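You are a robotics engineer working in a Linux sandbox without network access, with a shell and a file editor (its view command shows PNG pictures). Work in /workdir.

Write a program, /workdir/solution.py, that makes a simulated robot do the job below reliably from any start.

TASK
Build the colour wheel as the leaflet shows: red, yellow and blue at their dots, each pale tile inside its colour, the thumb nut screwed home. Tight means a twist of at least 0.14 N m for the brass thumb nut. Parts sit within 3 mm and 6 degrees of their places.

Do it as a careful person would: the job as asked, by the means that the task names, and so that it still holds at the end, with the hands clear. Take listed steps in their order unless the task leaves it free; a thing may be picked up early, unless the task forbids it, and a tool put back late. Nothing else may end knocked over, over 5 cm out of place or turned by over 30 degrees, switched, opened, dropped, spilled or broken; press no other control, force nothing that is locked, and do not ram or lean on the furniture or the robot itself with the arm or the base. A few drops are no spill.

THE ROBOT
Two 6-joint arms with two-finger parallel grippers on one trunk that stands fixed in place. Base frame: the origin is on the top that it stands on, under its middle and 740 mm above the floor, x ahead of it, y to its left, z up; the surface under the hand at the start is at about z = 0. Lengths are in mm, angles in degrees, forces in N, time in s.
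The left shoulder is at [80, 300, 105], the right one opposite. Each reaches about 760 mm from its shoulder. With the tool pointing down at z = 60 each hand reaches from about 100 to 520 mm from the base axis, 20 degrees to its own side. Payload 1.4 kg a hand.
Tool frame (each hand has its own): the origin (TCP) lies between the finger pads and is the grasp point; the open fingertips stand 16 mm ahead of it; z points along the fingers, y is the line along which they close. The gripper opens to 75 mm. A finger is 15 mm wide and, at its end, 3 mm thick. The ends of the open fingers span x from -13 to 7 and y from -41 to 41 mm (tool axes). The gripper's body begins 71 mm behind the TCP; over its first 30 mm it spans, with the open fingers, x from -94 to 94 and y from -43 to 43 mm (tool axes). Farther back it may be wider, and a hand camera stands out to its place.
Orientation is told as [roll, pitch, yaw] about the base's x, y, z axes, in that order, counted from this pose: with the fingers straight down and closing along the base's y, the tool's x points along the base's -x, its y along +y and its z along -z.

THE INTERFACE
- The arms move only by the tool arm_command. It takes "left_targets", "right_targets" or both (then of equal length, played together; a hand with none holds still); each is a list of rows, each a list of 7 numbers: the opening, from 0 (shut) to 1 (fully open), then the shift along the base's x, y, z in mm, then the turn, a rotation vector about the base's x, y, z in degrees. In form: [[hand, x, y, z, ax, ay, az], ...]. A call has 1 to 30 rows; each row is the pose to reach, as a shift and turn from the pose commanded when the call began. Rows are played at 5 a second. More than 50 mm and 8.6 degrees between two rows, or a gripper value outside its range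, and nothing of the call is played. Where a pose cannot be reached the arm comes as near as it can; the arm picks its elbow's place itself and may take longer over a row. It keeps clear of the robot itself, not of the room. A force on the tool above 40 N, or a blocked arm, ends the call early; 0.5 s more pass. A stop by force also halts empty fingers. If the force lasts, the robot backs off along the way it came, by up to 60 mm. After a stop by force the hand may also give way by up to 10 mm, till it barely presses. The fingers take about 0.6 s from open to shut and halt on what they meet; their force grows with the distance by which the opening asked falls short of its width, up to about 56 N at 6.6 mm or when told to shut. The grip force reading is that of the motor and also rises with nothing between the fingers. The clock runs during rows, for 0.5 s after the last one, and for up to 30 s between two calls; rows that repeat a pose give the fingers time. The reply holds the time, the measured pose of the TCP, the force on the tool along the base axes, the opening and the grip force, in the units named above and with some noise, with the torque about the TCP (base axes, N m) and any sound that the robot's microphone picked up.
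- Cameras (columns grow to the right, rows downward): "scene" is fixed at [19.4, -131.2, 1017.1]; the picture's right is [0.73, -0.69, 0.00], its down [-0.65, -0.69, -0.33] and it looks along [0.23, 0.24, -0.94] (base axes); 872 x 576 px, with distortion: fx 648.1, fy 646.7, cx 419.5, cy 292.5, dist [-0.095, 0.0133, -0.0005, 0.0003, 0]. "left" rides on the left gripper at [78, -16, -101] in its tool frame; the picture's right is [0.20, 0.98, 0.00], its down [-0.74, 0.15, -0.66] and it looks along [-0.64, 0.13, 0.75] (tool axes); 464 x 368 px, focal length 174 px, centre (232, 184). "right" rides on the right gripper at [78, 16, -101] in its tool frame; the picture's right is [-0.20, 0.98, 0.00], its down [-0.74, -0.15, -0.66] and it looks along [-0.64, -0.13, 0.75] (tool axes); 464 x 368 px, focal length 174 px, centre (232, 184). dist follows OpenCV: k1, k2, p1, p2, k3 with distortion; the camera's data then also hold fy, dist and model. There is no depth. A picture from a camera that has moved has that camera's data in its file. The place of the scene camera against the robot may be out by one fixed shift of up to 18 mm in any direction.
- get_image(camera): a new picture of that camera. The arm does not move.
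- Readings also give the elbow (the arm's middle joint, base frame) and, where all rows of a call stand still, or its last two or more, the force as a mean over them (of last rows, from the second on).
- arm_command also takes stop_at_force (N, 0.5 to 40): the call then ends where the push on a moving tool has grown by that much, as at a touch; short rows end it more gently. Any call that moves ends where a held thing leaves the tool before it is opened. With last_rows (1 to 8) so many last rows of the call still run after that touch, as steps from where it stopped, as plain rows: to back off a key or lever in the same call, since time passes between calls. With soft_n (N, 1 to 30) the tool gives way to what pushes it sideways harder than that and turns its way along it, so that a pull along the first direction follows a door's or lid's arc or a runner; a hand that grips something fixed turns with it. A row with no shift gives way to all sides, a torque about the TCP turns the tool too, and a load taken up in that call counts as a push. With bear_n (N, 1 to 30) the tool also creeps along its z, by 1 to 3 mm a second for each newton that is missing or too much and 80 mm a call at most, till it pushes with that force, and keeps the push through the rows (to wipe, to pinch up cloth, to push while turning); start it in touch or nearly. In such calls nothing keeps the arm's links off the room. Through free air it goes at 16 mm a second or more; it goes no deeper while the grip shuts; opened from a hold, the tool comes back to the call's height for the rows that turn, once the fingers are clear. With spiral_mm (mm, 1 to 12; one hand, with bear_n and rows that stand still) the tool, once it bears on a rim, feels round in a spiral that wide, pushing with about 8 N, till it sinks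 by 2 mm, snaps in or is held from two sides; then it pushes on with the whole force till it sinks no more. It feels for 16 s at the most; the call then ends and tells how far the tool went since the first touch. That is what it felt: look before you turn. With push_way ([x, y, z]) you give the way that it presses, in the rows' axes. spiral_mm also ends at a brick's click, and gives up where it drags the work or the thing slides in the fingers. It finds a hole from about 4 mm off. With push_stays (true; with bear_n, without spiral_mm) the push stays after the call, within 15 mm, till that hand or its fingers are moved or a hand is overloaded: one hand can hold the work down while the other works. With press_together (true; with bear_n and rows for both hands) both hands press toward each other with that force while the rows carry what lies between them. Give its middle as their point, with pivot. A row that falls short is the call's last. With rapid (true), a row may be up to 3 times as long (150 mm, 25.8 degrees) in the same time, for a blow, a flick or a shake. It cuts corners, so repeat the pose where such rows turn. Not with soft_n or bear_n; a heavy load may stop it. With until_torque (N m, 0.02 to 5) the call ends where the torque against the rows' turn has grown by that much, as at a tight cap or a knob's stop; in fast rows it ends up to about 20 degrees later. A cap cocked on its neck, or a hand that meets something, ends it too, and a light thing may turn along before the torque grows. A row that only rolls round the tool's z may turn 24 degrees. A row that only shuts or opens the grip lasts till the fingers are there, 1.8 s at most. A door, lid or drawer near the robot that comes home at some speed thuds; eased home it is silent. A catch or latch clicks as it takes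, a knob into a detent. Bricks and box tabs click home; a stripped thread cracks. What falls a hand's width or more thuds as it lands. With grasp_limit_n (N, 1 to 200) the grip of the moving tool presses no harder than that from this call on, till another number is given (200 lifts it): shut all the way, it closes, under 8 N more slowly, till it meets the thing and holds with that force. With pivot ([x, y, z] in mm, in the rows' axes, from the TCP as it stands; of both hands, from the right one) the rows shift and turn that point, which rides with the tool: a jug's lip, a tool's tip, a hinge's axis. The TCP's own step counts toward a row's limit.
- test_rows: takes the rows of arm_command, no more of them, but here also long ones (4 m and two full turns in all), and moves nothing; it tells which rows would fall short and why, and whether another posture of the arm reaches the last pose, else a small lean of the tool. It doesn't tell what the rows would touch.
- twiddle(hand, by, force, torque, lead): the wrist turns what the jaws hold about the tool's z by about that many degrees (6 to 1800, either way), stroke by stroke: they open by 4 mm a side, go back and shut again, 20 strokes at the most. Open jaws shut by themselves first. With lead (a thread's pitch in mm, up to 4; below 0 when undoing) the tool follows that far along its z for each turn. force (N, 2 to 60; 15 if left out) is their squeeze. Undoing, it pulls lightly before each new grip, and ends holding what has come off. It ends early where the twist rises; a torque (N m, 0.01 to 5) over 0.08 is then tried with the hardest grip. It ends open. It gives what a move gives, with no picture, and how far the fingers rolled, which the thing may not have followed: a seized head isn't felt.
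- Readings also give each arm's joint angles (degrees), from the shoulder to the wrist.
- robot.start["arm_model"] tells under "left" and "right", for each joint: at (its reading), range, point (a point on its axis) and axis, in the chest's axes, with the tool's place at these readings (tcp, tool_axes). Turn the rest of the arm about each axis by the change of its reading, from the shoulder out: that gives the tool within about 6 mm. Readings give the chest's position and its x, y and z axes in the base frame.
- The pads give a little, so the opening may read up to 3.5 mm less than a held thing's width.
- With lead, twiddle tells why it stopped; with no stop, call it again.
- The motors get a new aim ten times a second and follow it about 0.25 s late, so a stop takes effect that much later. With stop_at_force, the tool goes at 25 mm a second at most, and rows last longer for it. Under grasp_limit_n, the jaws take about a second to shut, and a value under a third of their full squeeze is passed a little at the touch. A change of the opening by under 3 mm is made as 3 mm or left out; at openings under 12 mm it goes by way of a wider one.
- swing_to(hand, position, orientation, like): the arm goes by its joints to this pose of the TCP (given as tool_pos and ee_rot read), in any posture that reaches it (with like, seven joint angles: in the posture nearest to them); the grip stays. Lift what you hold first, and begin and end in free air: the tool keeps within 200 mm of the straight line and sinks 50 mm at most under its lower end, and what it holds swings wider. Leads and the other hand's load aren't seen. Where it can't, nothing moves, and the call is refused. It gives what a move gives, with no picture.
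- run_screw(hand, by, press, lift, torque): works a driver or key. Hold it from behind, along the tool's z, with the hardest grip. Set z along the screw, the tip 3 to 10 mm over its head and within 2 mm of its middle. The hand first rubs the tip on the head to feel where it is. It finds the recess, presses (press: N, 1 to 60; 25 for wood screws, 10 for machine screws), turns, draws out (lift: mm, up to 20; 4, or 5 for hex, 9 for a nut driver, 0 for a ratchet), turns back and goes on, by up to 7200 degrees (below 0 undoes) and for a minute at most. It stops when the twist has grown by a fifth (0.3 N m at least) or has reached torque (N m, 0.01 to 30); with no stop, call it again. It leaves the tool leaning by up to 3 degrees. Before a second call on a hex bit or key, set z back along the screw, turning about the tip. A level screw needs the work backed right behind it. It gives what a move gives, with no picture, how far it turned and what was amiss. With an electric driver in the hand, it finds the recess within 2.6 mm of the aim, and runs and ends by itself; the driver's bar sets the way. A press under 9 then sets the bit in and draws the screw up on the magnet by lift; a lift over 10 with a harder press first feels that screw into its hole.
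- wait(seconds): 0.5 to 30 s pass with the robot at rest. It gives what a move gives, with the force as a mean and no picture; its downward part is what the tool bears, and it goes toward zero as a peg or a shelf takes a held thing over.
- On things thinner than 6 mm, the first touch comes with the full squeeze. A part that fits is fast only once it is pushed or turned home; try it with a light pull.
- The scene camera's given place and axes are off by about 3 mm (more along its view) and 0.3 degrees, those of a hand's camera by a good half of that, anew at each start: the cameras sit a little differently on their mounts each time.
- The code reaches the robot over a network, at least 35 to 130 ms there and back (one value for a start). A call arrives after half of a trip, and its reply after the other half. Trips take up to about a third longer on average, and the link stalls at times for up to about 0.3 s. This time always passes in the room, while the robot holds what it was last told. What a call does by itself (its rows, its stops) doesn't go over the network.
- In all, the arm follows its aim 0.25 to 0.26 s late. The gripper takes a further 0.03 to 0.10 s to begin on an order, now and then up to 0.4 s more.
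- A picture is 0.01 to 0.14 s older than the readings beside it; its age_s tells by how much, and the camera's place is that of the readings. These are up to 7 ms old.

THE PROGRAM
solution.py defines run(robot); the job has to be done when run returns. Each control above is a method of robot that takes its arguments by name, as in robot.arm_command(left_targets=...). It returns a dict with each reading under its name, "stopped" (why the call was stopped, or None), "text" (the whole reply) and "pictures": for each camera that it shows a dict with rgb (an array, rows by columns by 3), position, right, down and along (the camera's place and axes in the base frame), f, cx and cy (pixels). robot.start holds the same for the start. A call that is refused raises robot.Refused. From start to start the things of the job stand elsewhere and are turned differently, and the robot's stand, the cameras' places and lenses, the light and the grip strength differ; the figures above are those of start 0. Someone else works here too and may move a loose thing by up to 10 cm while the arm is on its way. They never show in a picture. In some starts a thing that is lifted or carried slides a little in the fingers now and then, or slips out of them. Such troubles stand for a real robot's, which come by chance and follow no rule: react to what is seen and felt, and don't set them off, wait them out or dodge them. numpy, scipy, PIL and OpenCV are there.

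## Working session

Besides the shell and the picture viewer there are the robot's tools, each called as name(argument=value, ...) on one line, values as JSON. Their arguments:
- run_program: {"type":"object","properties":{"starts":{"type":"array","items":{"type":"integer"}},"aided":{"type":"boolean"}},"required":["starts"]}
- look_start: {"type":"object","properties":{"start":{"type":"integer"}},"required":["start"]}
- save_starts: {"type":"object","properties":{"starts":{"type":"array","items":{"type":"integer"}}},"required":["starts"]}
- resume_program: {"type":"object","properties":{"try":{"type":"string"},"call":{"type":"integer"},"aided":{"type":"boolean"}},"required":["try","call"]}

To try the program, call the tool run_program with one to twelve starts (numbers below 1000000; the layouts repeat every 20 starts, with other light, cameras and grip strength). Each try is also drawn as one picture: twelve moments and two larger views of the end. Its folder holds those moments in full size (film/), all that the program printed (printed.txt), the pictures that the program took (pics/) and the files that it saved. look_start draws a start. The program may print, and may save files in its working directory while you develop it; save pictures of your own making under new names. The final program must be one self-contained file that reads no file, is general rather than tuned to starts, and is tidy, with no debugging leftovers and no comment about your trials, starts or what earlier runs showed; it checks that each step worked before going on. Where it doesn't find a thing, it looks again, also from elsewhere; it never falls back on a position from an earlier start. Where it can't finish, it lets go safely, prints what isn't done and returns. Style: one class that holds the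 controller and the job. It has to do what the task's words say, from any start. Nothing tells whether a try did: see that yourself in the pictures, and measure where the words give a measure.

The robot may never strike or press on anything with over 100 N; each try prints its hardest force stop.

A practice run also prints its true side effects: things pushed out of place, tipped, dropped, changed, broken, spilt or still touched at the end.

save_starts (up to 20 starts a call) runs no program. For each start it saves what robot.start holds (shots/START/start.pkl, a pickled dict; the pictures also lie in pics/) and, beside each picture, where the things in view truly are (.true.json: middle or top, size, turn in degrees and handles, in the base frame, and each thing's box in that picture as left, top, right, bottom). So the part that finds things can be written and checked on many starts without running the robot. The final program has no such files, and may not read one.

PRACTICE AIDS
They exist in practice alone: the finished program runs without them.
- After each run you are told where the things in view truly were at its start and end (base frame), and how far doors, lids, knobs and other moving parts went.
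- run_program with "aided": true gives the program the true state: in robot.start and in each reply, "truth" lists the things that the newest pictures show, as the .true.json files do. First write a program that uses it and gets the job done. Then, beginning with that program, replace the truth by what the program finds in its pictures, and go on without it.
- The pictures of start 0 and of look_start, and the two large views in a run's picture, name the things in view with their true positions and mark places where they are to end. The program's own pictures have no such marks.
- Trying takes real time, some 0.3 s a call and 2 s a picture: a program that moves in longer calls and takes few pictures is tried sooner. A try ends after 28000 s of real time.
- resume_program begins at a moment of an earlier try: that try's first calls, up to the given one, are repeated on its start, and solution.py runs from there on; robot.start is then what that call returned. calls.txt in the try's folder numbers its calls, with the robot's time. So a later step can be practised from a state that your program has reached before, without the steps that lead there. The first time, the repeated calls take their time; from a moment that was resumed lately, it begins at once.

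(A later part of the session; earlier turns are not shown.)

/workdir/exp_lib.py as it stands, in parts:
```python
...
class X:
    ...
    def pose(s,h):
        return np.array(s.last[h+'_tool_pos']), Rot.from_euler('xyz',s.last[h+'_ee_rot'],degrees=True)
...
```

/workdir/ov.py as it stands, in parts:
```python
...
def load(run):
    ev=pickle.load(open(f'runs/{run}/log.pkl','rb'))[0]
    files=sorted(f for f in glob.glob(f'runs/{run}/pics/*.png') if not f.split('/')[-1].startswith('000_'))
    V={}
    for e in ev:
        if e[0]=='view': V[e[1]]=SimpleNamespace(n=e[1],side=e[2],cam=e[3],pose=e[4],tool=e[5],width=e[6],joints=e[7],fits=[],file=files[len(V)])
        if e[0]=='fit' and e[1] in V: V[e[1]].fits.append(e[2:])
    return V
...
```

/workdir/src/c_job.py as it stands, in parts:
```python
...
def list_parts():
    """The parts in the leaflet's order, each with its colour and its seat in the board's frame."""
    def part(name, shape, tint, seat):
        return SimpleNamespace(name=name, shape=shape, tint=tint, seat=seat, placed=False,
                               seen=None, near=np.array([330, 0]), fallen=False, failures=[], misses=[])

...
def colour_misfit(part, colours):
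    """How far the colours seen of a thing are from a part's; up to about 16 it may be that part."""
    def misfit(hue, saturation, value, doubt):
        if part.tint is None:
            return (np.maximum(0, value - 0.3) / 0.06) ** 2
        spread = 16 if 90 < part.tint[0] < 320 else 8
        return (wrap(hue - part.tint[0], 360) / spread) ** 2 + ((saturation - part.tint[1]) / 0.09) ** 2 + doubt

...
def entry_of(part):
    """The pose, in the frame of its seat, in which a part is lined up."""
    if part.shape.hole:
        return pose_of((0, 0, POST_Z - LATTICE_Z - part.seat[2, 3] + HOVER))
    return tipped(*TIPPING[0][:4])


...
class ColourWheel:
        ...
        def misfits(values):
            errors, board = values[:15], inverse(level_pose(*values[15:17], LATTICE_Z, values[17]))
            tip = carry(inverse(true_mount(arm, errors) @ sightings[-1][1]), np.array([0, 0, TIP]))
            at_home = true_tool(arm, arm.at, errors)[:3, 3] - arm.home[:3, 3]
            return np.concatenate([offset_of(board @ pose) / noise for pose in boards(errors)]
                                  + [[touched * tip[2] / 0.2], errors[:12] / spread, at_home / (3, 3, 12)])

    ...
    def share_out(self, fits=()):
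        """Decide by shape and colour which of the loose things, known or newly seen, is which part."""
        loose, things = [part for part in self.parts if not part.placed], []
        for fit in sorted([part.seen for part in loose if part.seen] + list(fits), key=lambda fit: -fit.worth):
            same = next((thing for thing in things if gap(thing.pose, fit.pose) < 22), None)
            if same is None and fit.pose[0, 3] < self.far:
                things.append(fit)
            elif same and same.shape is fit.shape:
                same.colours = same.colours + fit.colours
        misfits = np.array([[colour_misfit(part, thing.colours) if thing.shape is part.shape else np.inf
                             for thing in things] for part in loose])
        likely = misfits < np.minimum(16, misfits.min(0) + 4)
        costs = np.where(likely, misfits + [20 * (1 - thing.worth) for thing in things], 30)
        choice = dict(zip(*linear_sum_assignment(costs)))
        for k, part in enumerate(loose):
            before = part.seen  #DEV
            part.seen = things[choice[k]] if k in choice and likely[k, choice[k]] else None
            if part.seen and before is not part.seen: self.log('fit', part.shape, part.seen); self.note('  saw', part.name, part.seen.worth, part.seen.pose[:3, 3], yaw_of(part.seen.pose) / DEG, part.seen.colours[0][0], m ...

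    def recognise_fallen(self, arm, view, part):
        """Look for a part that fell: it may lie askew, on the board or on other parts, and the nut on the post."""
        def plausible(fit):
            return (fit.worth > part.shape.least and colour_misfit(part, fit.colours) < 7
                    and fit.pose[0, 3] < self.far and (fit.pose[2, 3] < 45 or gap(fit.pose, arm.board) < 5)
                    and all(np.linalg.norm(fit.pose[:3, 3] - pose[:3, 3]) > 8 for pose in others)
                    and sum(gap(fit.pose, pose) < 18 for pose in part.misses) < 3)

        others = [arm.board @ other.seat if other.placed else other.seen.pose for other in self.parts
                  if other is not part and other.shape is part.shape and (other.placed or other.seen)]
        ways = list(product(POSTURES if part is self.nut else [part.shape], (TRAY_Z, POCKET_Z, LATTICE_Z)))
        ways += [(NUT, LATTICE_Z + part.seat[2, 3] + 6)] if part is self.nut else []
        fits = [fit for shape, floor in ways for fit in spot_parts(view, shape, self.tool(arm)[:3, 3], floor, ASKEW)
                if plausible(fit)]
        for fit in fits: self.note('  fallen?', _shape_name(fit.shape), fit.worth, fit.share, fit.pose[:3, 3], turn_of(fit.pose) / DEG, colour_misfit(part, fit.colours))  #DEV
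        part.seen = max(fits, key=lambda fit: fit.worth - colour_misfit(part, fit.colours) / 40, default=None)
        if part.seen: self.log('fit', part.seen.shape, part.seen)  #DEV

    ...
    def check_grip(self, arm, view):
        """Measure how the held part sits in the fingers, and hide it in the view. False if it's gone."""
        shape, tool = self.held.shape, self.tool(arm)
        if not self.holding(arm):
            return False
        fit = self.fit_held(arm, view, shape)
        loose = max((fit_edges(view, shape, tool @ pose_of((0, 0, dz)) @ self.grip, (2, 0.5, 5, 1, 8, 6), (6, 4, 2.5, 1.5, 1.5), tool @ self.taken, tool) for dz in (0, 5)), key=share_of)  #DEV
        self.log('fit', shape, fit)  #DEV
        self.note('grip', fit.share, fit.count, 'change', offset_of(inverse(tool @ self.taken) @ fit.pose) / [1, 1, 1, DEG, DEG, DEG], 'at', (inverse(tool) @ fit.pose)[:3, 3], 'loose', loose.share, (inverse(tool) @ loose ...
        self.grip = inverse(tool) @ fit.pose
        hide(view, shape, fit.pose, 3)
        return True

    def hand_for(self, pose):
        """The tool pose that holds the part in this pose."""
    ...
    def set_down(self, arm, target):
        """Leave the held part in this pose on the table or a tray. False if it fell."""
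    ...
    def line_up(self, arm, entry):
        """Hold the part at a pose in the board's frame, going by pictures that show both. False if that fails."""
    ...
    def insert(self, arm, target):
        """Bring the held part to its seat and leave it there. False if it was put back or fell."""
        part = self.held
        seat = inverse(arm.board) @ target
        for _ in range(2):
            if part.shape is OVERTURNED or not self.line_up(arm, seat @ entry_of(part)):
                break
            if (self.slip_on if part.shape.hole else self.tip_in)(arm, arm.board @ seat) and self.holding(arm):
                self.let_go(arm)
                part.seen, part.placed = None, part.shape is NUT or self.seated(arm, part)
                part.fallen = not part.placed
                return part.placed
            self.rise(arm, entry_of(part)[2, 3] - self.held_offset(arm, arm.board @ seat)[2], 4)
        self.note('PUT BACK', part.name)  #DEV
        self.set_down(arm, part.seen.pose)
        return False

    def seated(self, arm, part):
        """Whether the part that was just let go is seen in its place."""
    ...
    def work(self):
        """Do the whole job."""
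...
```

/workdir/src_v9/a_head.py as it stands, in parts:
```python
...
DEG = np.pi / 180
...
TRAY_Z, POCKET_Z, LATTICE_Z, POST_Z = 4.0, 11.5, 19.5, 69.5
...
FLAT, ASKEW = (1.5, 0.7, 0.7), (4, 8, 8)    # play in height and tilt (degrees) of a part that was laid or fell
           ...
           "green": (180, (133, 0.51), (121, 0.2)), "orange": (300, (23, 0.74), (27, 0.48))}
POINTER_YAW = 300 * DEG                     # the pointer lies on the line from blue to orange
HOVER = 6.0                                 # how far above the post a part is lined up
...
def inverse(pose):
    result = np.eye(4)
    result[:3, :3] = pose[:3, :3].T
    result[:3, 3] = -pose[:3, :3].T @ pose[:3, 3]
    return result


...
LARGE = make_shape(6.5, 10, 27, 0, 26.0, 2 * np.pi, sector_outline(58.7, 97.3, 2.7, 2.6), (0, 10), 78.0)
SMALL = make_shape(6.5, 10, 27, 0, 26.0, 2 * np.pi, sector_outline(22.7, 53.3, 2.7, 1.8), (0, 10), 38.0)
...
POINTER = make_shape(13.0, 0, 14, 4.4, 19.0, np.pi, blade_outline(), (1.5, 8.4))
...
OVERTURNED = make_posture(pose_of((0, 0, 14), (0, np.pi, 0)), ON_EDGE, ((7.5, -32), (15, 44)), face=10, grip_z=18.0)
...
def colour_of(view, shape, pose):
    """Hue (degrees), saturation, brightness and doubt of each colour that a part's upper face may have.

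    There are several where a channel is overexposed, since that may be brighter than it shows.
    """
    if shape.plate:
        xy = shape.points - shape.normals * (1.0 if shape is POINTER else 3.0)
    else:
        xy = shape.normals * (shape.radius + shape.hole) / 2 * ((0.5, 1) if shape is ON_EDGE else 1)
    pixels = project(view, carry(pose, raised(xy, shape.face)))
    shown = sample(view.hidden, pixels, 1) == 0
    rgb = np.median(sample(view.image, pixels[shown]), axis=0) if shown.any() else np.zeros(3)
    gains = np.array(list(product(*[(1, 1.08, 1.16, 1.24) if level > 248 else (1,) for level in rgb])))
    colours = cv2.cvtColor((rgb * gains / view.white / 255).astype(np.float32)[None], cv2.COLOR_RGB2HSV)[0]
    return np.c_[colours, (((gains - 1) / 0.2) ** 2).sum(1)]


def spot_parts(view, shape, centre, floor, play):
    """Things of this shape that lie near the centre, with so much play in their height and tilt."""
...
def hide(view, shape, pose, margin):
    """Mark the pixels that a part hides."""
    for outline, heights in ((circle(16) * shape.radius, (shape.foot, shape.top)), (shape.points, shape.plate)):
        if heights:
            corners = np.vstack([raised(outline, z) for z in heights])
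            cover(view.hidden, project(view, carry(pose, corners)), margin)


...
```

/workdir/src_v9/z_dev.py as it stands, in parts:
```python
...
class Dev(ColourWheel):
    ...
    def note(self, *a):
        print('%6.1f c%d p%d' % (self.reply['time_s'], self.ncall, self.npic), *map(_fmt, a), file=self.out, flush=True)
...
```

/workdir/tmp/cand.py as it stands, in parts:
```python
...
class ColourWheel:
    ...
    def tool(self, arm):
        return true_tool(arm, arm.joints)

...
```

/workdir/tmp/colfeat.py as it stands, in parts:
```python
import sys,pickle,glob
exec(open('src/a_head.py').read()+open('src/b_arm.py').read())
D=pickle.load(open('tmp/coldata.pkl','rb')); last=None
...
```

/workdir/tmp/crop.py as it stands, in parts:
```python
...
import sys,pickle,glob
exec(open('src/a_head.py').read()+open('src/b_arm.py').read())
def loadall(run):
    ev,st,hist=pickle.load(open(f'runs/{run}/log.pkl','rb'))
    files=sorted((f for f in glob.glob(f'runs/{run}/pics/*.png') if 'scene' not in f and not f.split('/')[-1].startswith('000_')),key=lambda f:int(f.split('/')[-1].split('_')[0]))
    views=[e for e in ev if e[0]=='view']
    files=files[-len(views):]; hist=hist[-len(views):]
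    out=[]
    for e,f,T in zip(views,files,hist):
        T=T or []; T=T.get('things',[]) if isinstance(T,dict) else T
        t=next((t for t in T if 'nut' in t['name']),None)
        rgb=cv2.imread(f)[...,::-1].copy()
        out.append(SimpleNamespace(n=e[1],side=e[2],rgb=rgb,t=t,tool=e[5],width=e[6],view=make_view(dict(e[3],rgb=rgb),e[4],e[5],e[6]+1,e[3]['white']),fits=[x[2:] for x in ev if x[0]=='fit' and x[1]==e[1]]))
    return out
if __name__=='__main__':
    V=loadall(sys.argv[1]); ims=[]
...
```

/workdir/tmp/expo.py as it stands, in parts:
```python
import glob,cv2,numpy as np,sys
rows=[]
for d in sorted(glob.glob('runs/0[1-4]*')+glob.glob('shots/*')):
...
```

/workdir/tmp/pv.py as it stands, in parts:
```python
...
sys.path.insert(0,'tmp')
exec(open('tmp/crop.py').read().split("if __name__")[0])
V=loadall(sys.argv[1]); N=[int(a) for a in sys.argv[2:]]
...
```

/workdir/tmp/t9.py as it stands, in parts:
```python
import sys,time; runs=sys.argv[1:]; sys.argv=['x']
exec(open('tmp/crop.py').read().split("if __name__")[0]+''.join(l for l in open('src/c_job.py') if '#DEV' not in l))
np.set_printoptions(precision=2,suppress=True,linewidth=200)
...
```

```bash
cd /workdir && cat > tmp/colstat.py <<'E'
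import pickle,numpy as np,cv2,collections
D=pickle.load(open('tmp/colfeat.pkl','rb'))
def hsv(rgb,w): return cv2.cvtColor((rgb/w/255).astype(np.float32)[None,None],cv2.COLOR_RGB2HSV)[0,0]
def wr(h): return (h+30)%360-30
G=collections.defaultdict(lambda: collections.defaultdict(list))
for d in D:
    if d['shape']!='SMALL' or len(d['top'])<8: continue
    w=d['cam']['white']; top=np.median(d['top'],0); nc=(top>248).sum()
    G[d['name']]['top%d'%nc].append(hsv(top,w))
    for lo,hi in ((.2,.35),(.35,.5),(.5,9)):
        s=(d['slant']>lo)&(d['slant']<=hi)
        if s.sum()>=5:
            wall=np.median(d['wall'][s],0)
            G[d['name']]['wall%.2f%s'%(lo,' clip' if nc>=2 else '')].append(hsv(wall,w))
for n in G:
    print(n)
    for k in sorted(G[n]):
        a=np.array(G[n][k]); a[:,0]=wr(a[:,0])
        print('  %-14s n=%4d'%(k,len(a)),'hue',np.round(np.percentile(a[:,0],[0,2,50,98,100])),'sat',np.round(np.percentile(a[:,1],[0,2,50,98,100]),2),'val',np.round(np.percentile(a[:,2],[2,50,98]),2))
E
python3 tmp/colstat.py
```

```text
small pale purple tile
  top0           n= 542 hue [ 33. 258. 267. 287. 299.] sat [0.15 0.19 0.24 0.27 0.7 ] val [0.5  0.81 1.04]
  top1           n=  13 hue [259. 260. 264. 280. 281.] sat [0.18 0.19 0.21 0.25 0.25] val [1.02 1.05 1.14]
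  top2           n=   9 hue [258. 258. 273. 278. 279.] sat [0.06 0.06 0.13 0.19 0.2 ] val [1.03 1.04 1.11]
  wall0.20       n= 160 hue [-30. -30. 276. 328. 329.] sat [0.04 0.08 0.18 0.26 0.67] val [0.36 0.57 0.85]
  wall0.20 clip  n=   1 hue [323. 323. 323. 323. 323.] sat [0.17 0.17 0.17 0.17 0.17] val [0.76 0.76 0.76]
  wall0.35       n= 339 hue [-30. -27. 275. 327. 329.] sat [0.01 0.02 0.21 0.28 0.29] val [0.33 0.61 0.97]
  wall0.35 clip  n=   6 hue [229. 232. 288. 318. 320.] sat [0.07 0.08 0.17 0.24 0.24] val [0.33 0.81 0.97]
  wall0.50       n=  36 hue [-17. -15. 269. 319. 319.] sat [0.06 0.07 0.21 0.71 0.8 ] val [0.24 0.47 0.84]
  wall0.50 clip  n=   1 hue [246. 246. 246. 246. 246.] sat [0.1 0.1 0.1 0.1 0.1] val [0.45 0.45 0.45]
small pale green tile
  top0           n= 683 hue [ 45.  99. 126. 139. 145.] sat [0.16 0.18 0.21 0.24 0.71] val [0.5  0.73 0.96]
  top1           n=   6 hue [101. 102. 117. 127. 127.] sat [0.12 0.12 0.18 0.2  0.2 ] val [1.01 1.02 1.05]
  top2           n=   1 hue [222. 222. 222. 222. 222.] sat [0.08 0.08 0.08 0.08 0.08] val [1.08 1.08 1.08]
  wall0.20       n= 396 hue [ 39.  65.  86. 133. 154.] sat [0.06 0.09 0.25 0.34 0.69] val [0.32 0.51 0.85]
  wall0.20 clip  n=   1 hue [190. 190. 190. 190. 190.] sat [0.08 0.08 0.08 0.08 0.08] val [0.96 0.96 0.96]
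  wall0.35       n= 506 hue [ 54.  68.  98. 161. 205.] sat [0.01 0.04 0.23 0.36 0.38] val [0.32 0.53 0.93]
  wall0.50       n=  61 hue [ 33.  51.  85. 115. 115.] sat [0.08 0.09 0.28 0.37 0.81] val [0.25 0.44 0.92]
small pale red tile
  top0           n= 561 hue [-11.  -6.  -1.   8.  41.] sat [0.14 0.22 0.28 0.36 0.74] val [0.5  0.8  0.96]
  top1           n=  63 hue [-18. -16.  -5.  10.  12.] sat [0.05 0.1  0.22 0.28 0.29] val [0.98 1.   1.  ]
  top3           n=   1 hue [206. 206. 206. 206. 206.] sat [0.04 0.04 0.04 0.04 0.04] val [1.03 1.03 1.03]
  wall0.20       n= 274 hue [-14.  -3.  10.  21. 262.] sat [0.01 0.11 0.33 0.5  0.65] val [0.41 0.67 0.98]
  wall0.20 clip  n=   1 hue [20. 20. 20. 20. 20.] sat [0.41 0.41 0.41 0.41 0.41] val [0.67 0.67 0.67]
  wall0.35       n= 472 hue [-24. -10.   8.  18.  79.] sat [0.03 0.06 0.35 0.49 0.53] val [0.41 0.69 1.  ]
  wall0.50       n=  18 hue [-24. -23.   0.  44.  45.] sat [0.06 0.07 0.28 0.81 0.84] val [0.18 0.57 0.98]
small pale yellow tile
  top0           n= 599 hue [30. 46. 53. 59. 66.] sat [0.13 0.2  0.28 0.38 0.75] val [0.45 0.81 0.97]
  top1           n=  65 hue [48. 49. 58. 85. 91.] sat [0.17 0.18 0.23 0.32 0.35] val [0.97 0.99 1.09]
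  top2           n=  60 hue [ 46.  56.  71. 141. 212.] sat [0.03 0.03 0.19 0.26 0.27] val [0.99 1.03 1.11]
  top3           n=   5 hue [192. 192. 196. 201. 201.] sat [0.03 0.03 0.04 0.04 0.04] val [1.03 1.04 1.04]
  wall0.20       n= 298 hue [ 12.  38.  45.  63. 107.] sat [0.02 0.08 0.36 0.46 0.49] val [0.38 0.64 0.98]
  wall0.20 clip  n=  31 hue [40. 41. 45. 77. 79.] sat [0.05 0.07 0.35 0.44 0.45] val [0.57 0.8  1.03]
  wall0.35       n= 452 hue [-25.  34.  45.  80. 330.] sat [0.   0.02 0.38 0.47 0.57] val [0.35 0.64 0.95]
  wall0.35 clip  n=  44 hue [ 41.  41.  46. 107. 220.] sat [0.04 0.04 0.36 0.45 0.47] val [0.67 0.84 1.02]
  wall0.50       n= 145 hue [ 25.  38.  44.  56. 191.] sat [0.02 0.07 0.42 0.55 0.63] val [0.37 0.55 0.88]
  wall0.50 clip  n=   9 hue [40. 40. 42. 50. 50.] sat [0.34 0.34 0.44 0.48 0.49] val [0.51 0.76 0.85]
small pale orange tile
  top0           n= 555 hue [-0. 15. 28. 33. 40.] sat [0.28 0.34 0.48 0.58 0.7 ] val [0.44 0.73 0.96]
  top1           n=  54 hue [28. 28. 32. 53. 58.] sat [0.2  0.21 0.41 0.53 0.54] val [0.97 0.99 1.03]
  top2           n=  10 hue [ 48.  51.  72. 129. 132.] sat [0.03 0.04 0.14 0.24 0.24] val [1.02 1.03 1.07]
  wall0.20       n= 347 hue [11. 20. 28. 37. 50.] sat [0.04 0.22 0.49 0.59 0.72] val [0.35 0.65 1.  ]
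  wall0.20 clip  n=   4 hue [31. 31. 47. 68. 68.] sat [0.19 0.2  0.38 0.53 0.53] val [0.81 0.97 1.02]
  wall0.35       n= 509 hue [-26.  11.  27.  40. 299.] sat [0.   0.06 0.52 0.65 0.69] val [0.34 0.58 0.99]
  wall0.35 clip  n=   4 hue [ 26.  26.  29. 177. 187.] sat [0.03 0.06 0.54 0.58 0.59] val [0.67 0.81 1.02]
  wall0.50       n=  94 hue [16. 21. 26. 38. 42.] sat [0.06 0.07 0.59 0.69 0.75] val [0.38 0.52 0.94]
  wall0.50 clip  n=   1 hue [28. 28. 28. 28. 28.] sat [0.6 0.6 0.6 0.6 0.6] val [0.73 0.73 0.73]
small pale blue tile
  top0           n= 625 hue [ 36. 211. 217. 224. 293.] sat [0.15 0.19 0.29 0.35 0.56] val [0.41 0.72 1.07]
  top1           n=  27 hue [195. 200. 214. 225. 225.] sat [0.18 0.18 0.26 0.33 0.33] val [1.   1.04 1.16]
  top2           n=   3 hue [188. 189. 208. 219. 220.] sat [0.13 0.13 0.13 0.19 0.2 ] val [1.05 1.11 1.14]
  top3           n=   3 hue [204. 204. 204. 220. 221.] sat [0.04 0.04 0.04 0.12 0.12] val [1.04 1.04 1.11]
  wall0.20       n= 355 hue [-18.  55. 222. 264. 307.] sat [0.01 0.02 0.14 0.26 0.28] val [0.31 0.56 0.9 ]
  wall0.20 clip  n=   1 hue [231. 231. 231. 231. 231.] sat [0.03 0.03 0.03 0.03 0.03] val [0.65 0.65 0.65]
  wall0.35       n= 551 hue [-26.  35. 219. 254. 308.] sat [0.   0.01 0.18 0.32 0.35] val [0.29 0.6  1.05]
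  wall0.35 clip  n=   4 hue [192. 192. 203. 218. 219.] sat [0.06 0.06 0.07 0.12 0.12] val [0.54 0.81 1.04]
  wall0.50       n=  78 hue [ 32.  35. 217. 228. 270.] sat [0.02 0.02 0.17 0.42 0.76] val [0.31 0.43 1.04]
  wall0.50 clip  n=   3 hue [212. 213. 218. 218. 218.] sat [0.14 0.14 0.15 0.16 0.16] val [0.46 0.59 0.64]
```

```bash
cd /workdir && cat > tmp/colsim.py <<'E'
import pickle,collections,sys
exec(open('src/a_head.py').read()+open('src/b_arm.py').read()+''.join(l for l in open('src/c_job.py') if '#DEV' not in l))
D=pickle.load(open('tmp/colfeat.pkl','rb'))
parts=list_parts(); pale=[p for p in parts if p.shape is SMALL]; large=[p for p in parts if p.shape is LARGE]
def mk(levels,doubt):
    def col(rgb,white):
        gains=np.array(list(product(*[levels if l>248 else (1,) for l in rgb])))
        c=cv2.cvtColor((rgb*gains/white/255).astype(np.float32)[None],cv2.COLOR_RGB2HSV)[0]
        return np.c_[c,doubt(gains)]
    return col
M={'old':mk((1,1.08,1.16,1.24),lambda g:(((g-1)/.2)**2).sum(1))}
L=tuple(1.07**np.arange(10))
for s in (.3,.45,.6): M['max%.2f'%s]=mk(L,lambda g,s=s:((g.max(1)-1)/s)**2)
for s in (.5,.7): M['sum%.2f'%s]=mk(L,lambda g,s=s:(((g-1)/s)**2).sum(1))
R=collections.defaultdict(lambda: collections.defaultdict(list))
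for d in D:
    if d['shape'] in('SMALL','LARGE') and len(d['top'])>0: R[d['run'],d['shape']][d['name'].replace('small ','')].append(d)
def before(ds):
    out=[]
    for d in ds:
        if d['held']: break
        out.append(d)
    return out
def assign(P,cols):
    names=list(cols)
    mis=np.array([[colour_misfit(p,cols[n]) for n in names] for p in P])
    likely=mis<np.minimum(16,mis.min(0)+4)
    ch=dict(zip(*linear_sum_assignment(np.where(likely,mis,30))))
    wrong=sum(k in ch and likely[k,ch[k]] and names[ch[k]]!=p.name for k,p in enumerate(P))
    none=sum(not(k in ch and likely[k,ch[k]]) for k,p in enumerate(P))
    return wrong,none
if __name__=='__main__':
  for m,col in M.items():
    line=m+' '
    for g in (1,1.15,1.3,1.5):
        W=N=T=0; bad=[]
        for (run,sh),tiles in R.items():
            if len(tiles)<6 or any(not before(v) for v in tiles.values()): continue
            for cut in (2,99):
                cols={n:[col(np.minimum(np.median(d['top'],0)*g,254),d['cam']['white']) for d in before(v)[:cut]] for n,v in tiles.items()}
                w,n=assign(pale if sh=='SMALL' else large,cols); W+=w>0; N+=n>0; T+=1
                if (w or n) and g==1: bad.append((run,sh,cut,w,n))
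        line+=f'| g={g}: wrong {W} none {N} of {T} {bad or ""}'
    print(line,flush=True)
E
time python3 tmp/colsim.py
```

```text
old | g=1: wrong 1 none 1 of 304 [('045_start60205', 'SMALL', 99, np.int64(1), 1)]| g=1.15: wrong 3 none 3 of 304 | g=1.3: wrong 11 none 21 of 304 | g=1.5: wrong 58 none 56 of 304 
max0.30 | g=1: wrong 0 none 0 of 304 | g=1.15: wrong 3 none 0 of 304 | g=1.3: wrong 8 none 2 of 304 | g=1.5: wrong 36 none 4 of 304 
max0.45 | g=1: wrong 0 none 0 of 304 | g=1.15: wrong 3 none 0 of 304 | g=1.3: wrong 8 none 0 of 304 | g=1.5: wrong 37 none 0 of 304 
max0.60 | g=1: wrong 0 none 0 of 304 | g=1.15: wrong 2 none 0 of 304 | g=1.3: wrong 8 none 0 of 304 | g=1.5: wrong 38 none 0 of 304 
sum0.50 | g=1: wrong 0 none 0 of 304 | g=1.15: wrong 2 none 0 of 304 | g=1.3: wrong 8 none 0 of 304 | g=1.5: wrong 37 none 0 of 304 
sum0.70 | g=1: wrong 0 none 0 of 304 | g=1.15: wrong 1 none 0 of 304 | g=1.3: wrong 6 none 0 of 304 | g=1.5: wrong 36 none 0 of 304 
real	0m28.759s
user	0m28.690s
sys	0m0.127s
```

```bash
cd /workdir && cat > tmp/colsim2.py <<'E'
exec(open('tmp/colsim.py').read().split("if __name__")[0])
col=M['sum0.70']
def sight(d,g,slant,nclip,nmin):
    top=np.minimum(np.median(d['top'],0)*g,254)
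    if slant and (top>248).sum()>=nclip:
        s=d['slant']>slant
        if s.sum()>=nmin:
            w=np.minimum(np.median(d['wall'][s],0)*g,254)
            if (w>248).sum()<(top>248).sum(): top=w
    return col(top,d['cam']['white'])
for slant,nclip,nmin in ((0,0,0),(.25,2,4),(.35,2,4),(.45,2,3),(.35,3,4),(.35,1,4)):
    line=f'{slant,nclip,nmin} '
    for g in (1,1.15,1.3,1.5):
        W=N=T=0; bad=[]
        for (run,sh),tiles in R.items():
            if len(tiles)<6 or any(not before(v) for v in tiles.values()): continue
            for cut in (2,99):
                cols={n:[sight(d,g,slant,nclip,nmin) for d in before(v)[:cut]] for n,v in tiles.items()}
                w,n=assign(pale if sh=='SMALL' else large,cols); W+=w>0; N+=n>0; T+=1
                if (w or n) and g==1: bad.append((run,sh,cut,w,n))
        line+=f'| g={g}: wrong {W} none {N} of {T} {bad or ""}'
    print(line,flush=True)
# held sightings: margin of the true part over the best other
print('held')
ms=[]
for (run,sh),tiles in R.items():
    P=pale if sh=='SMALL' else large
    for n,v in tiles.items():
        for d in v:
            if d['held'] and len(d['top'])>=1:
                c=[col(np.median(d['top'],0),d['cam']['white'])]
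                m={p.name:colour_misfit(p,c) for p in P}
                t=m.pop(n); ms.append((t-min(m.values()),t,run,d['n'],n,len(d['top']),np.round(np.median(d['top'],0)),np.round(d['part'][:3,3])))
ms.sort(key=lambda x:-x[0])
print(len(ms))
for x in ms[:25]: print(x)
print([x for x in ms if x[2].startswith('045') and 'pale' in x[4]])
E
time python3 tmp/colsim2.py
```

```text
(0, 0, 0) | g=1: wrong 0 none 0 of 304 | g=1.15: wrong 1 none 0 of 304 | g=1.3: wrong 6 none 0 of 304 | g=1.5: wrong 36 none 0 of 304 
(0.25, 2, 4) | g=1: wrong 0 none 0 of 304 | g=1.15: wrong 3 none 3 of 304 | g=1.3: wrong 7 none 5 of 304 | g=1.5: wrong 19 none 40 of 304 
(0.35, 2, 4) | g=1: wrong 0 none 0 of 304 | g=1.15: wrong 3 none 2 of 304 | g=1.3: wrong 8 none 7 of 304 | g=1.5: wrong 14 none 33 of 304 
(0.45, 2, 3) | g=1: wrong 0 none 0 of 304 | g=1.15: wrong 3 none 2 of 304 | g=1.3: wrong 7 none 9 of 304 | g=1.5: wrong 18 none 22 of 304 
(0.35, 3, 4) | g=1: wrong 2 none 0 of 304 [('045_start60205', 'SMALL', 2, 2, 0), ('045_start60205', 'SMALL', 99, 2, 0)]| g=1.15: wrong 2 none 0 of 304 | g=1.3: wrong 8 none 3 of 304 | g=1.5: wrong 27 none 21 of 304 
(0.35, 1, 4) | g=1: wrong 0 none 0 of 304 | g=1.15: wrong 1 none 3 of 304 | g=1.3: wrong 3 none 11 of 304 | g=1.5: wrong 18 none 36 of 304 
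held
3208
(np.float64(16.601090089774427), np.float64(16.603638441995525), '037_start509', 96, 'pale orange tile', 37, array([104.,  77.,  77.], dtype=float32), array([381., -39.,  27.]))
(np.float64(12.357551140917671), np.float64(12.599019027709142), '019_start3001', 98, 'pale orange tile', 31, array([129.,  84.,  76.], dtype=float32), array([356., -42.,  26.]))
(np.float64(8.886629698453126), np.float64(9.737433543922657), '019_start3001', 99, 'pale orange tile', 30, array([132.,  86.,  76.], dtype=float32), array([357., -42.,  27.]))
(np.float64(6.733989718151682), np.float64(8.218452017756796), '012_start30', 119, 'pale orange tile', 35, array([170., 122., 105.], dtype=float32), array([340., -29.,  29.]))
(np.float64(6.479081627027488), np.float64(7.966079552842193), '036_start509', 97, 'pale orange tile', 34, array([102.,  75.,  70.], dtype=float32), array([381., -39.,  27.]))
(np.float64(5.804600948904767), np.float64(7.894418216224552), '019_start3001', 100, 'pale orange tile', 33, array([122.,  85.,  73.], dtype=float32), array([357., -40.,  27.]))
(np.float64(5.5441261908890285), np.float64(7.64928670033218), '043_start509', 109, 'pale orange tile', 32, array([107.,  84.,  77.], dtype=float32), array([391., -40.,  29.]))
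(np.float64(5.145120110040828), np.float64(7.535567558889194), '043_start519', 118, 'pale orange tile', 37, array([121.,  92.,  84.], dtype=float32), array([395., -37.,  27.]))
(np.float64(3.102573492276816), np.float64(5.780887524653675), '037_start513', 96, 'pale orange tile', 39, array([125.,  83.,  70.], dtype=float32), array([362., -35.,  29.]))
(np.float64(1.9585612526646372), np.float64(5.168941198982212), '043_start503', 107, 'pale orange tile', 30, array([161., 112.,  96.], dtype=float32), array([400., -47.,  28.]))
(np.float64(1.0135613403024102), np.float64(1.321847827284874), '045_start60205', 96, 'pale orange tile', 29, array([255., 255., 228.], dtype=float32), array([ 256., -319.,   31.]))
(np.float64(0.5697998540174828), np.float64(0.7552394544419144), '014_start49', 120, 'pale yellow tile', 35, array([255., 255., 225.], dtype=float32), array([ 369., -321.,   26.]))
(np.float64(0.4471125628226283), np.float64(0.8033071018480581), '012_start30', 78, 'pale yellow tile', 36, array([255., 255., 238.], dtype=float32), array([299., -31.,  29.]))
(np.float64(0.40673380489379707), np.float64(0.6572156912328817), '045_start60205', 133, 'pale yellow tile', 32, array([255., 255., 253.], dtype=float32), array([ 324., -319.,   29.]))
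(np.float64(0.353070206063671), np.float64(0.5899958683065438), '012_start30', 77, 'pale yellow tile', 36, array([255., 255., 225.], dtype=float32), array([300., -31.,  45.]))
(np.float64(0.20032662190036987), np.float64(4.235955474133916), '036_start513', 96, 'pale orange tile', 40, array([132.,  90.,  73.], dtype=float32), array([363., -36.,  28.]))
(np.float64(0.1767448593867726), np.float64(0.5163895254206899), '037_start520', 94, 'pale yellow tile', 41, array([254., 245., 167.], dtype=float32), array([206.,  -3.,  23.]))
(np.float64(0.11979798637641803), np.float64(0.7276008439172958), '042_start514', 66, 'pale yellow tile', 33, array([253., 244., 170.], dtype=float32), array([278., -41.,  92.]))
(np.float64(-0.017053992113909178), np.float64(0.41956014102570444), '036_start520', 89, 'pale yellow tile', 45, array([254., 246., 170.], dtype=float32), array([207.,  -4.,  24.]))
(np.float64(-0.07391198331495119), np.float64(0.7503708874690036), '042_start515', 75, 'pale yellow tile', 36, array([252., 239., 173.], dtype=float32), array([ 390., -275.,   25.]))
(np.float64(-0.13862666012708236), np.float64(0.6444089379224898), '043_start513', 79, 'pale yellow tile', 36, array([248., 231., 166.], dtype=float32), array([ 387., -338.,   25.]))
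(np.float64(-0.1678446079525815), np.float64(0.4252471016527537), '012_start25', 71, 'pale yellow tile', 33, array([252., 242., 185.], dtype=float32), array([253., -14.,  44.]))
(np.float64(-0.19052317871774105), np.float64(1.338608483456744), '042_start517', 83, 'pale yellow tile', 33, array([255., 238., 159.], dtype=float32), array([230.,  16.,  28.]))
(np.float64(-0.22686689266964813), np.float64(0.1794868174259777), '039_start612', 75, 'pale yellow tile', 42, array([248., 229., 150.], dtype=float32), array([ 401., -255.,   24.]))
(np.float64(-0.2459194771524763), np.float64(0.8898480798549137), '037_start501', 30, 'large yellow tile', 63, array([253., 222.,  80.], dtype=float32), array([300., -75.,  93.]))
[(np.float64(1.0135613403024102), np.float64(1.321847827284874), '045_start60205', 96, 'pale orange tile', 29, array([255., 255., 228.], dtype=float32), array([ 256., -319.,   31.])), (np.float64(0.40673380489379707), np.float64(0.6572156912328817), '045_start60205', 133, 'pale yellow tile', 32, array([255., 255., 253.], dtype=float32), array([ 324., -319.,   29.])), (np.float64(-0.500089356661818), np.float64(0.07286409989426583), '045_start60205', 135, 'pale yellow tile', 32, array([255., 254., 195.], dtype=float32), array([292., -19.,  28.])), (np.float64(-0.8107513997138596), np.float64(0.1573700887147505), '045_start60205', 136, 'pale yellow tile', 32, array([255., 254., 214.], dtype=float32), array([292., -17.,  27.])), (np.float64(-0.8125799196551202), np.float64(0.15531649158396124), '045_start60205', 134, 'pale yellow tile', 32, array([255., 255., 214.], dtype=float32), array([292., -18.,  91.])), (np.float64(-8.100914301695648), np.float64(0.29019151874556287), '045_start60205', 109, 'pale purple tile', 34, array([194., 169., 214.], dtype=float32), array([290.,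  53.,  91.])), (np.float64(-8.330633931689793), np.float64(0.25969771485216636), '045_start60205', 110, 'pale purple tile', 34, array([182., 159., 201.], dtype=float32), array([291.,  52.,  29.])), (np.float64(-9.884445278732864), np.float64(0.0527921541470678), '045_start60205', 108, 'pale purple tile', 33, array([221., 193., 237.], dtype=float32), array([279., 212.,  28.])), (np.float64(-10.311335413887452), np.float64(0.17768231947837537), '045_start60205', 97, 'pale orange tile', 28, array([254., 192., 126.], dtype=float32), array([253., -16.,  92.])), (np.float64(-12.675737697629692), np.float64(0.22563631623528818), '045_start60205', 89, 'pale blue tile', 22, array([209., 244., 254.], dtype=float32), array([ 186., -315.,   31.])), (np.float64(-12.917010185895144), np.float64(0.1664718450106385), '045_start60205', 98, 'pale orange tile', 28, array([224., 163., 107.], dtype=float32), array([251., -17.,  29.])), (np.float64(-13.280372420868677), np.float64(0.36598497116646567), '045_start60205', 91, 'pale blue tile', 24, array([175., 209., 250.], dtype=float32), array([253.,  57.,  31.])), (np.float64(-13.57751630284974), np.float64(0.37166283858434307), '045_start60205', 90, 'pale blue tile', 23, array([192., 229., 254.], dtype=float32), array([257.,  57.,  92.])), (np.float64(-13.616656920945859), np.float64(0.42467117122691855), '045_start60205', 92, 'pale blue tile', 24, array([174., 209., 249.], dtype=float32), array([253.,  55.,  29.])), (np.float64(-17.361520131429035), np.float64(0.04572207156593598), '045_start60205', 103, 'pale red tile', 38, array([180., 126., 121.], dtype=float32), array([309.,  15.,  93.])), (np.float64(-18.32120844758587), np.float64(0.16705821879260765), '045_start60205', 104, 'pale red tile', 39, array([190., 132., 128.], dtype=float32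), array([312.,  15.,  28.])), (np.float64(-18.986223774191775), np.float64(0.11155807484398111), '045_start60205', 102, 'pale red tile', 38, array([248., 181., 174.], dtype=float32), array([214., 215.,  30.])), (np.float64(-29.786094903863077), np.float64(0.2139050961369233), '045_start60205', 114, 'pale green tile', 40, array([173., 214., 168.], dtype=float32), array([348., 216.,  26.])), (np.float64(-29.95414194206702), np.float64(0.04585805793297833), '045_start60205', 116, 'pale green tile', 40, array([116., 146., 110.], dtype=float32), array([226.,  17.,  30.])), (np.float64(-29.983732934579237), np.float64(0.016267065420764632), '045_start60205', 115, 'pale green tile', 40, array([136., 168., 129.], dtype=float32), array([229.,  19.,  91.]))]
real	0m32.253s
user	0m32.053s
sys	0m0.145s
```

```bash
cd /workdir && cat > tmp/colsim3.py <<'E'
exec(open('tmp/colsim.py').read().split("if __name__")[0])
def hsv(rgb,w): return cv2.cvtColor((rgb/w/255).astype(np.float32)[None,None],cv2.COLOR_RGB2HSV)[0,0]
a=[(*hsv(np.median(d['top'],0),d['cam']['white']),d['run'],d['n']) for d in D if d['shape']=='POINTER' and len(d['top'])]
a.sort(key=lambda x:-x[2]); print(len(a))
for x in a[:14]: print(np.round(x[:3],2),x[3:])
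print('empty held', sum(d['held'] and len(d['top'])==0 for d in D if d['shape'] in('SMALL','LARGE')), 'fewest', sorted(len(d['top']) for d in D if d['held'] and d['shape'] in('SMALL','LARGE'))[:10])
exec(open('tmp/crop.py').read().split("exec(open('src/a_head.py').read()+open('src/b_arm.py').read())")[1].split("if __name__")[0].replace('def loadall','import glob\ndef loadall'))
V=loadall('045_start60205')
for v in V:
    if 22<=v.n<=42:
        for f in spot_parts(v.view,POINTER,v.tool[:3,3],TRAY_Z,FLAT):
            print(v.n,round(f.worth,2),np.round(f.pose[:3,3]),np.round(f.colours[0][0],2))
E
time python3 tmp/colsim3.py
```

```text
769
[2.1308e+02 7.0000e-02 5.8000e-01] ('042_start517', 124)
[2.0779e+02 5.0000e-02 5.3000e-01] ('042_start517', 123)
[5.6  0.07 0.5 ] ('042_start517', 125)
[29.14  0.17  0.48] ('042_start517', 119)
[50.1   0.11  0.46] ('045_start60205', 146)
[41.19  0.06  0.46] ('045_start60205', 42)
[37.44  0.12  0.45] ('045_start60205', 144)
[31.98  0.2   0.45] ('042_start515', 115)
[35.36  0.11  0.45] ('012_start30', 20)
[1.9012e+02 2.0000e-02 4.4000e-01] ('012_start30', 164)
[24.54  0.14  0.44] ('036_start520', 132)
[33.33  0.18  0.43] ('042_start517', 18)
[3.489e+02 4.000e-02 4.300e-01] ('013_start29', 109)
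[23.36  0.15  0.42] ('036_start520', 207)
empty held 0 fewest [12, 13, 14, 15, 16, 21, 21, 21, 22, 23]
22 0.45 [ 433. -264.    4.] [50.83  0.25  0.98  0.  ]
22 0.42 [ 438. -282.    4.] [40.68  0.36  0.98  0.  ]
22 0.45 [ 449. -212.    4.] [39.63  0.33  0.86  0.  ]
23 0.93 [ 239. -377.    3.] [48.62  0.1   0.56  0.  ]
24 0.82 [ 239. -378.    2.] [46.21  0.08  0.59  0.  ]
26 0.59 [ 464. -109.    4.] [2.8646e+02 1.0000e-02 8.8000e-01 0.0000e+00]
26 0.51 [ 239. -156.    3.] [32.62  0.45  0.58  0.  ]
26 0.5 [455. -93.   4.] [26.3   0.3   0.64  0.  ]
26 0.49 [469. 126.   3.] [29.68  0.04  0.85  0.  ]
26 0.49 [456. -74.   3.] [31.16  0.29  0.62  0.  ]
26 0.49 [464. 161.   4.] [44.68  0.25  0.81  0.  ]
27 0.68 [464. -98.   4.] [4.8  0.01 0.82 0.  ]
27 0.66 [467. 104.   3.] [24.75  0.04  0.82  0.  ]
27 0.6 [ 464. -129.    4.] [3.2048e+02 1.0000e-02 8.1000e-01 0.0000e+00]
27 0.52 [ 223. -157.    3.] [31.68  0.43  0.55  0.  ]
27 0.51 [468. 125.   3.] [22.35  0.05  0.83  0.  ]
28 0.43 [466.  93.   4.] [19.27  0.02  0.73  0.  ]
28 0.52 [467. -34.   3.] [4.21 0.02 0.77 0.  ]
28 0.51 [463. 202.   4.] [34.87  0.39  0.71  0.  ]
28 0.49 [466.  -9.   3.] [342.46   0.     0.73   0.  ]
28 0.46 [ 297. -144.    4.] [31.04  0.43  0.53  0.  ]
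29 0.51 [ 440. -268.    4.] [39.82  0.36  0.96  0.  ]
29 0.46 [ 313. -154.    3.] [33.87  0.37  0.77  0.  ]
29 0.46 [ 443. -290.    3.] [43.24  0.35  0.98  0.  ]
30 0.55 [450.  36.   4.] [33.81  0.36  0.57  0.  ]
30 0.48 [461.  55.   4.] [13.17  0.02  0.75  0.  ]
30 0.47 [459. 282.   3.] [34.12  0.41  0.69  0.  ]
31 0.48 [385. 153.   4.] [34.9   0.38  0.68  0.  ]
31 0.44 [ 292. -159.    4.] [30.94  0.44  0.5   0.  ]
32 0.5 [ 451. -172.    5.] [37.94  0.33  0.81  0.  ]
32 0.46 [ 445. -275.    5.] [48.82  0.3   0.99  0.  ]
33 0.49 [470. 144.   4.] [39.15  0.19  0.61  0.  ]
33 0.44 [462. 193.   4.] [34.32  0.4   0.63  0.  ]
33 0.45 [456. 159.   4.] [36.4   0.39  0.61  0.  ]
36 0.46 [ 446. -224.    4.] [38.92  0.37  0.89  0.  ]
37 0.47 [451. 222.   5.] [32.75  0.41  0.54  0.  ]
38 0.37 [ 455. -193.    4.] [37.22  0.37  0.99  0.  ]
39 0.43 [460. 162.   4.] [29.23  0.27  0.68  0.  ]
39 0.49 [454. 271.   5.] [34.31  0.36  0.79  0.  ]
39 0.48 [460.  93.   4.] [17.34  0.04  0.88  0.  ]
40 0.94 [ 240. -378.    3.] [6.453e+01 5.000e-02 5.600e-01 0.000e+00]
41 0.39 [277. 162.   4.] [33.53  0.41  0.57  0.  ]
41 0.45 [373. 161.   4.] [35.52  0.43  0.55  0.  ]
42 0.77 [ 237. -375.    2.] [41.19  0.06  0.46  0.  ]
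real	0m23.820s
user	0m22.585s
sys	0m0.663s
```

```bash
cd /workdir && cp -r src src_v10 && python3 - <<'E'
def sub(f,a,b):
    s=open(f).read(); assert s.count(a)==1,(f,a,s.count(a)); open(f,'w').write(s.replace(a,b))
sub('src/a_head.py',"(1, 1.08, 1.16, 1.24) if level > 248 else (1,)","1.07 ** np.arange(10) if level > 248 else (1,)")
sub('src/a_head.py',"(((gains - 1) / 0.2) ** 2).sum(1)","(((gains - 1) / 0.7) ** 2).sum(1)")
sub('src/c_job.py',"""        if part.tint is None:
            return (np.maximum(0, value - 0.3) / 0.06) ** 2
""","""        if part.tint is None:                   # black, or grey where it glares
            return (np.maximum(0, value - 0.3) / 0.09) ** 2 + (saturation * value / 0.06) ** 2
""")
sub('src/c_job.py',"likely = misfits < np.minimum(16, misfits.min(0) + 4)","likely = misfits < np.minimum(16, misfits.min(0) + CLEARLY)")
sub('src/a_head.py',"""POINTER_YAW = 300 * DEG ""","""CLEARLY = 4.0                               # by so much in misfit one colour rules out another
POINTER_YAW = 300 * DEG """)
sub('src/c_job.py',"""    def recognise_fallen(self, arm, view, part):
""","""    def mistaken(self, part):
        \"\"\"Whether what is taken for a part has by now shown the colour of another loose part.\"\"\"
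        best = min(colour_misfit(other, part.seen.colours) for other in self.parts
                   if other.shape is part.shape and not other.placed)
        self.note('colour check', part.name, colour_misfit(part, part.seen.colours), best)  #DEV
        return colour_misfit(part, part.seen.colours) > best + CLEARLY

    def recognise_fallen(self, arm, view, part):
""")
sub('src/c_job.py',"""        self.grip = inverse(tool) @ fit.pose
        hide(view, shape, fit.pose, 3)
""","""        self.grip = inverse(tool) @ fit.pose
        if shape is LARGE or shape is SMALL:    # the light on the way may show a tile's colour better
            self.held.seen.colours = self.held.seen.colours + [colour_of(view, shape, fit.pose)]
        hide(view, shape, fit.pose, 3)
""")
sub('src/c_job.py',"if part.shape is OVERTURNED or not self.line_up(arm, seat @ entry_of(part)):","if part.shape is OVERTURNED or not self.line_up(arm, seat @ entry_of(part)) or self.mistaken(part):")
sub('src/c_job.py',"""        self.set_down(arm, part.seen.pose)
        return False
""","""        self.set_down(arm, part.seen.pose)
        self.share_out()
        return False
""")
E
python3 - <<'E'
import os; os.chdir('/workdir')
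exec(open('tmp/colsim.py').read().split("if __name__")[0])
p=parts[-2]
def col(rgb,w): return np.c_[cv2.cvtColor((rgb/w/255).astype(np.float32)[None,None],cv2.COLOR_RGB2HSV)[0],0]
m=[colour_misfit(p,[col(np.median(d['top'],0),d['cam']['white'])]) for d in D if d['shape']=='POINTER' and len(d['top'])]
print(np.round(np.percentile(m,[50,90,99,100]),1), np.round(sorted(m)[-10:],1))
E
cat > tmp/m_swap.py <<'E'
_real = colour_of
def MAIN(job):
    global colour_of
    def fake(view, shape, pose):
        c = _real(view, shape, pose)
        if job.held is None and shape is SMALL and job.reply['time_s'] >= 0 and FORCE(job):
            best = min((p for p in job.parts if p.shape is SMALL), key=lambda p: colour_misfit(p, [c]))
            rgb = {'pale yellow tile': (254, 254, 170), 'pale orange tile': (254, 254, 235)}.get(best.name)
            if rgb and colour_misfit(best, [c]) < 16:
                gains = np.array(list(product(*[1.07 ** np.arange(10) if l > 248 else (1,) for l in rgb])))
                return np.c_[cv2.cvtColor((np.array(rgb) * gains / 255).astype(np.float32)[None], cv2.COLOR_RGB2HSV)[0], (((gains - 1) / 0.7) ** 2).sum(1)]
        return c
    colour_of = fake
    job.work()
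def FORCE(job):
    return ((job.robot.start['pictures']['right']['rgb'][:230] > 248).sum(2) >= 2).mean() < .5
E
python3 build.py dev tmp/m_swap.py
```

```text
[0.5 1.7 4.6 9.9] [4.1 4.6 4.7 4.9 4.9 5.2 5.8 6.3 6.4 9.9]
1665 lines
```

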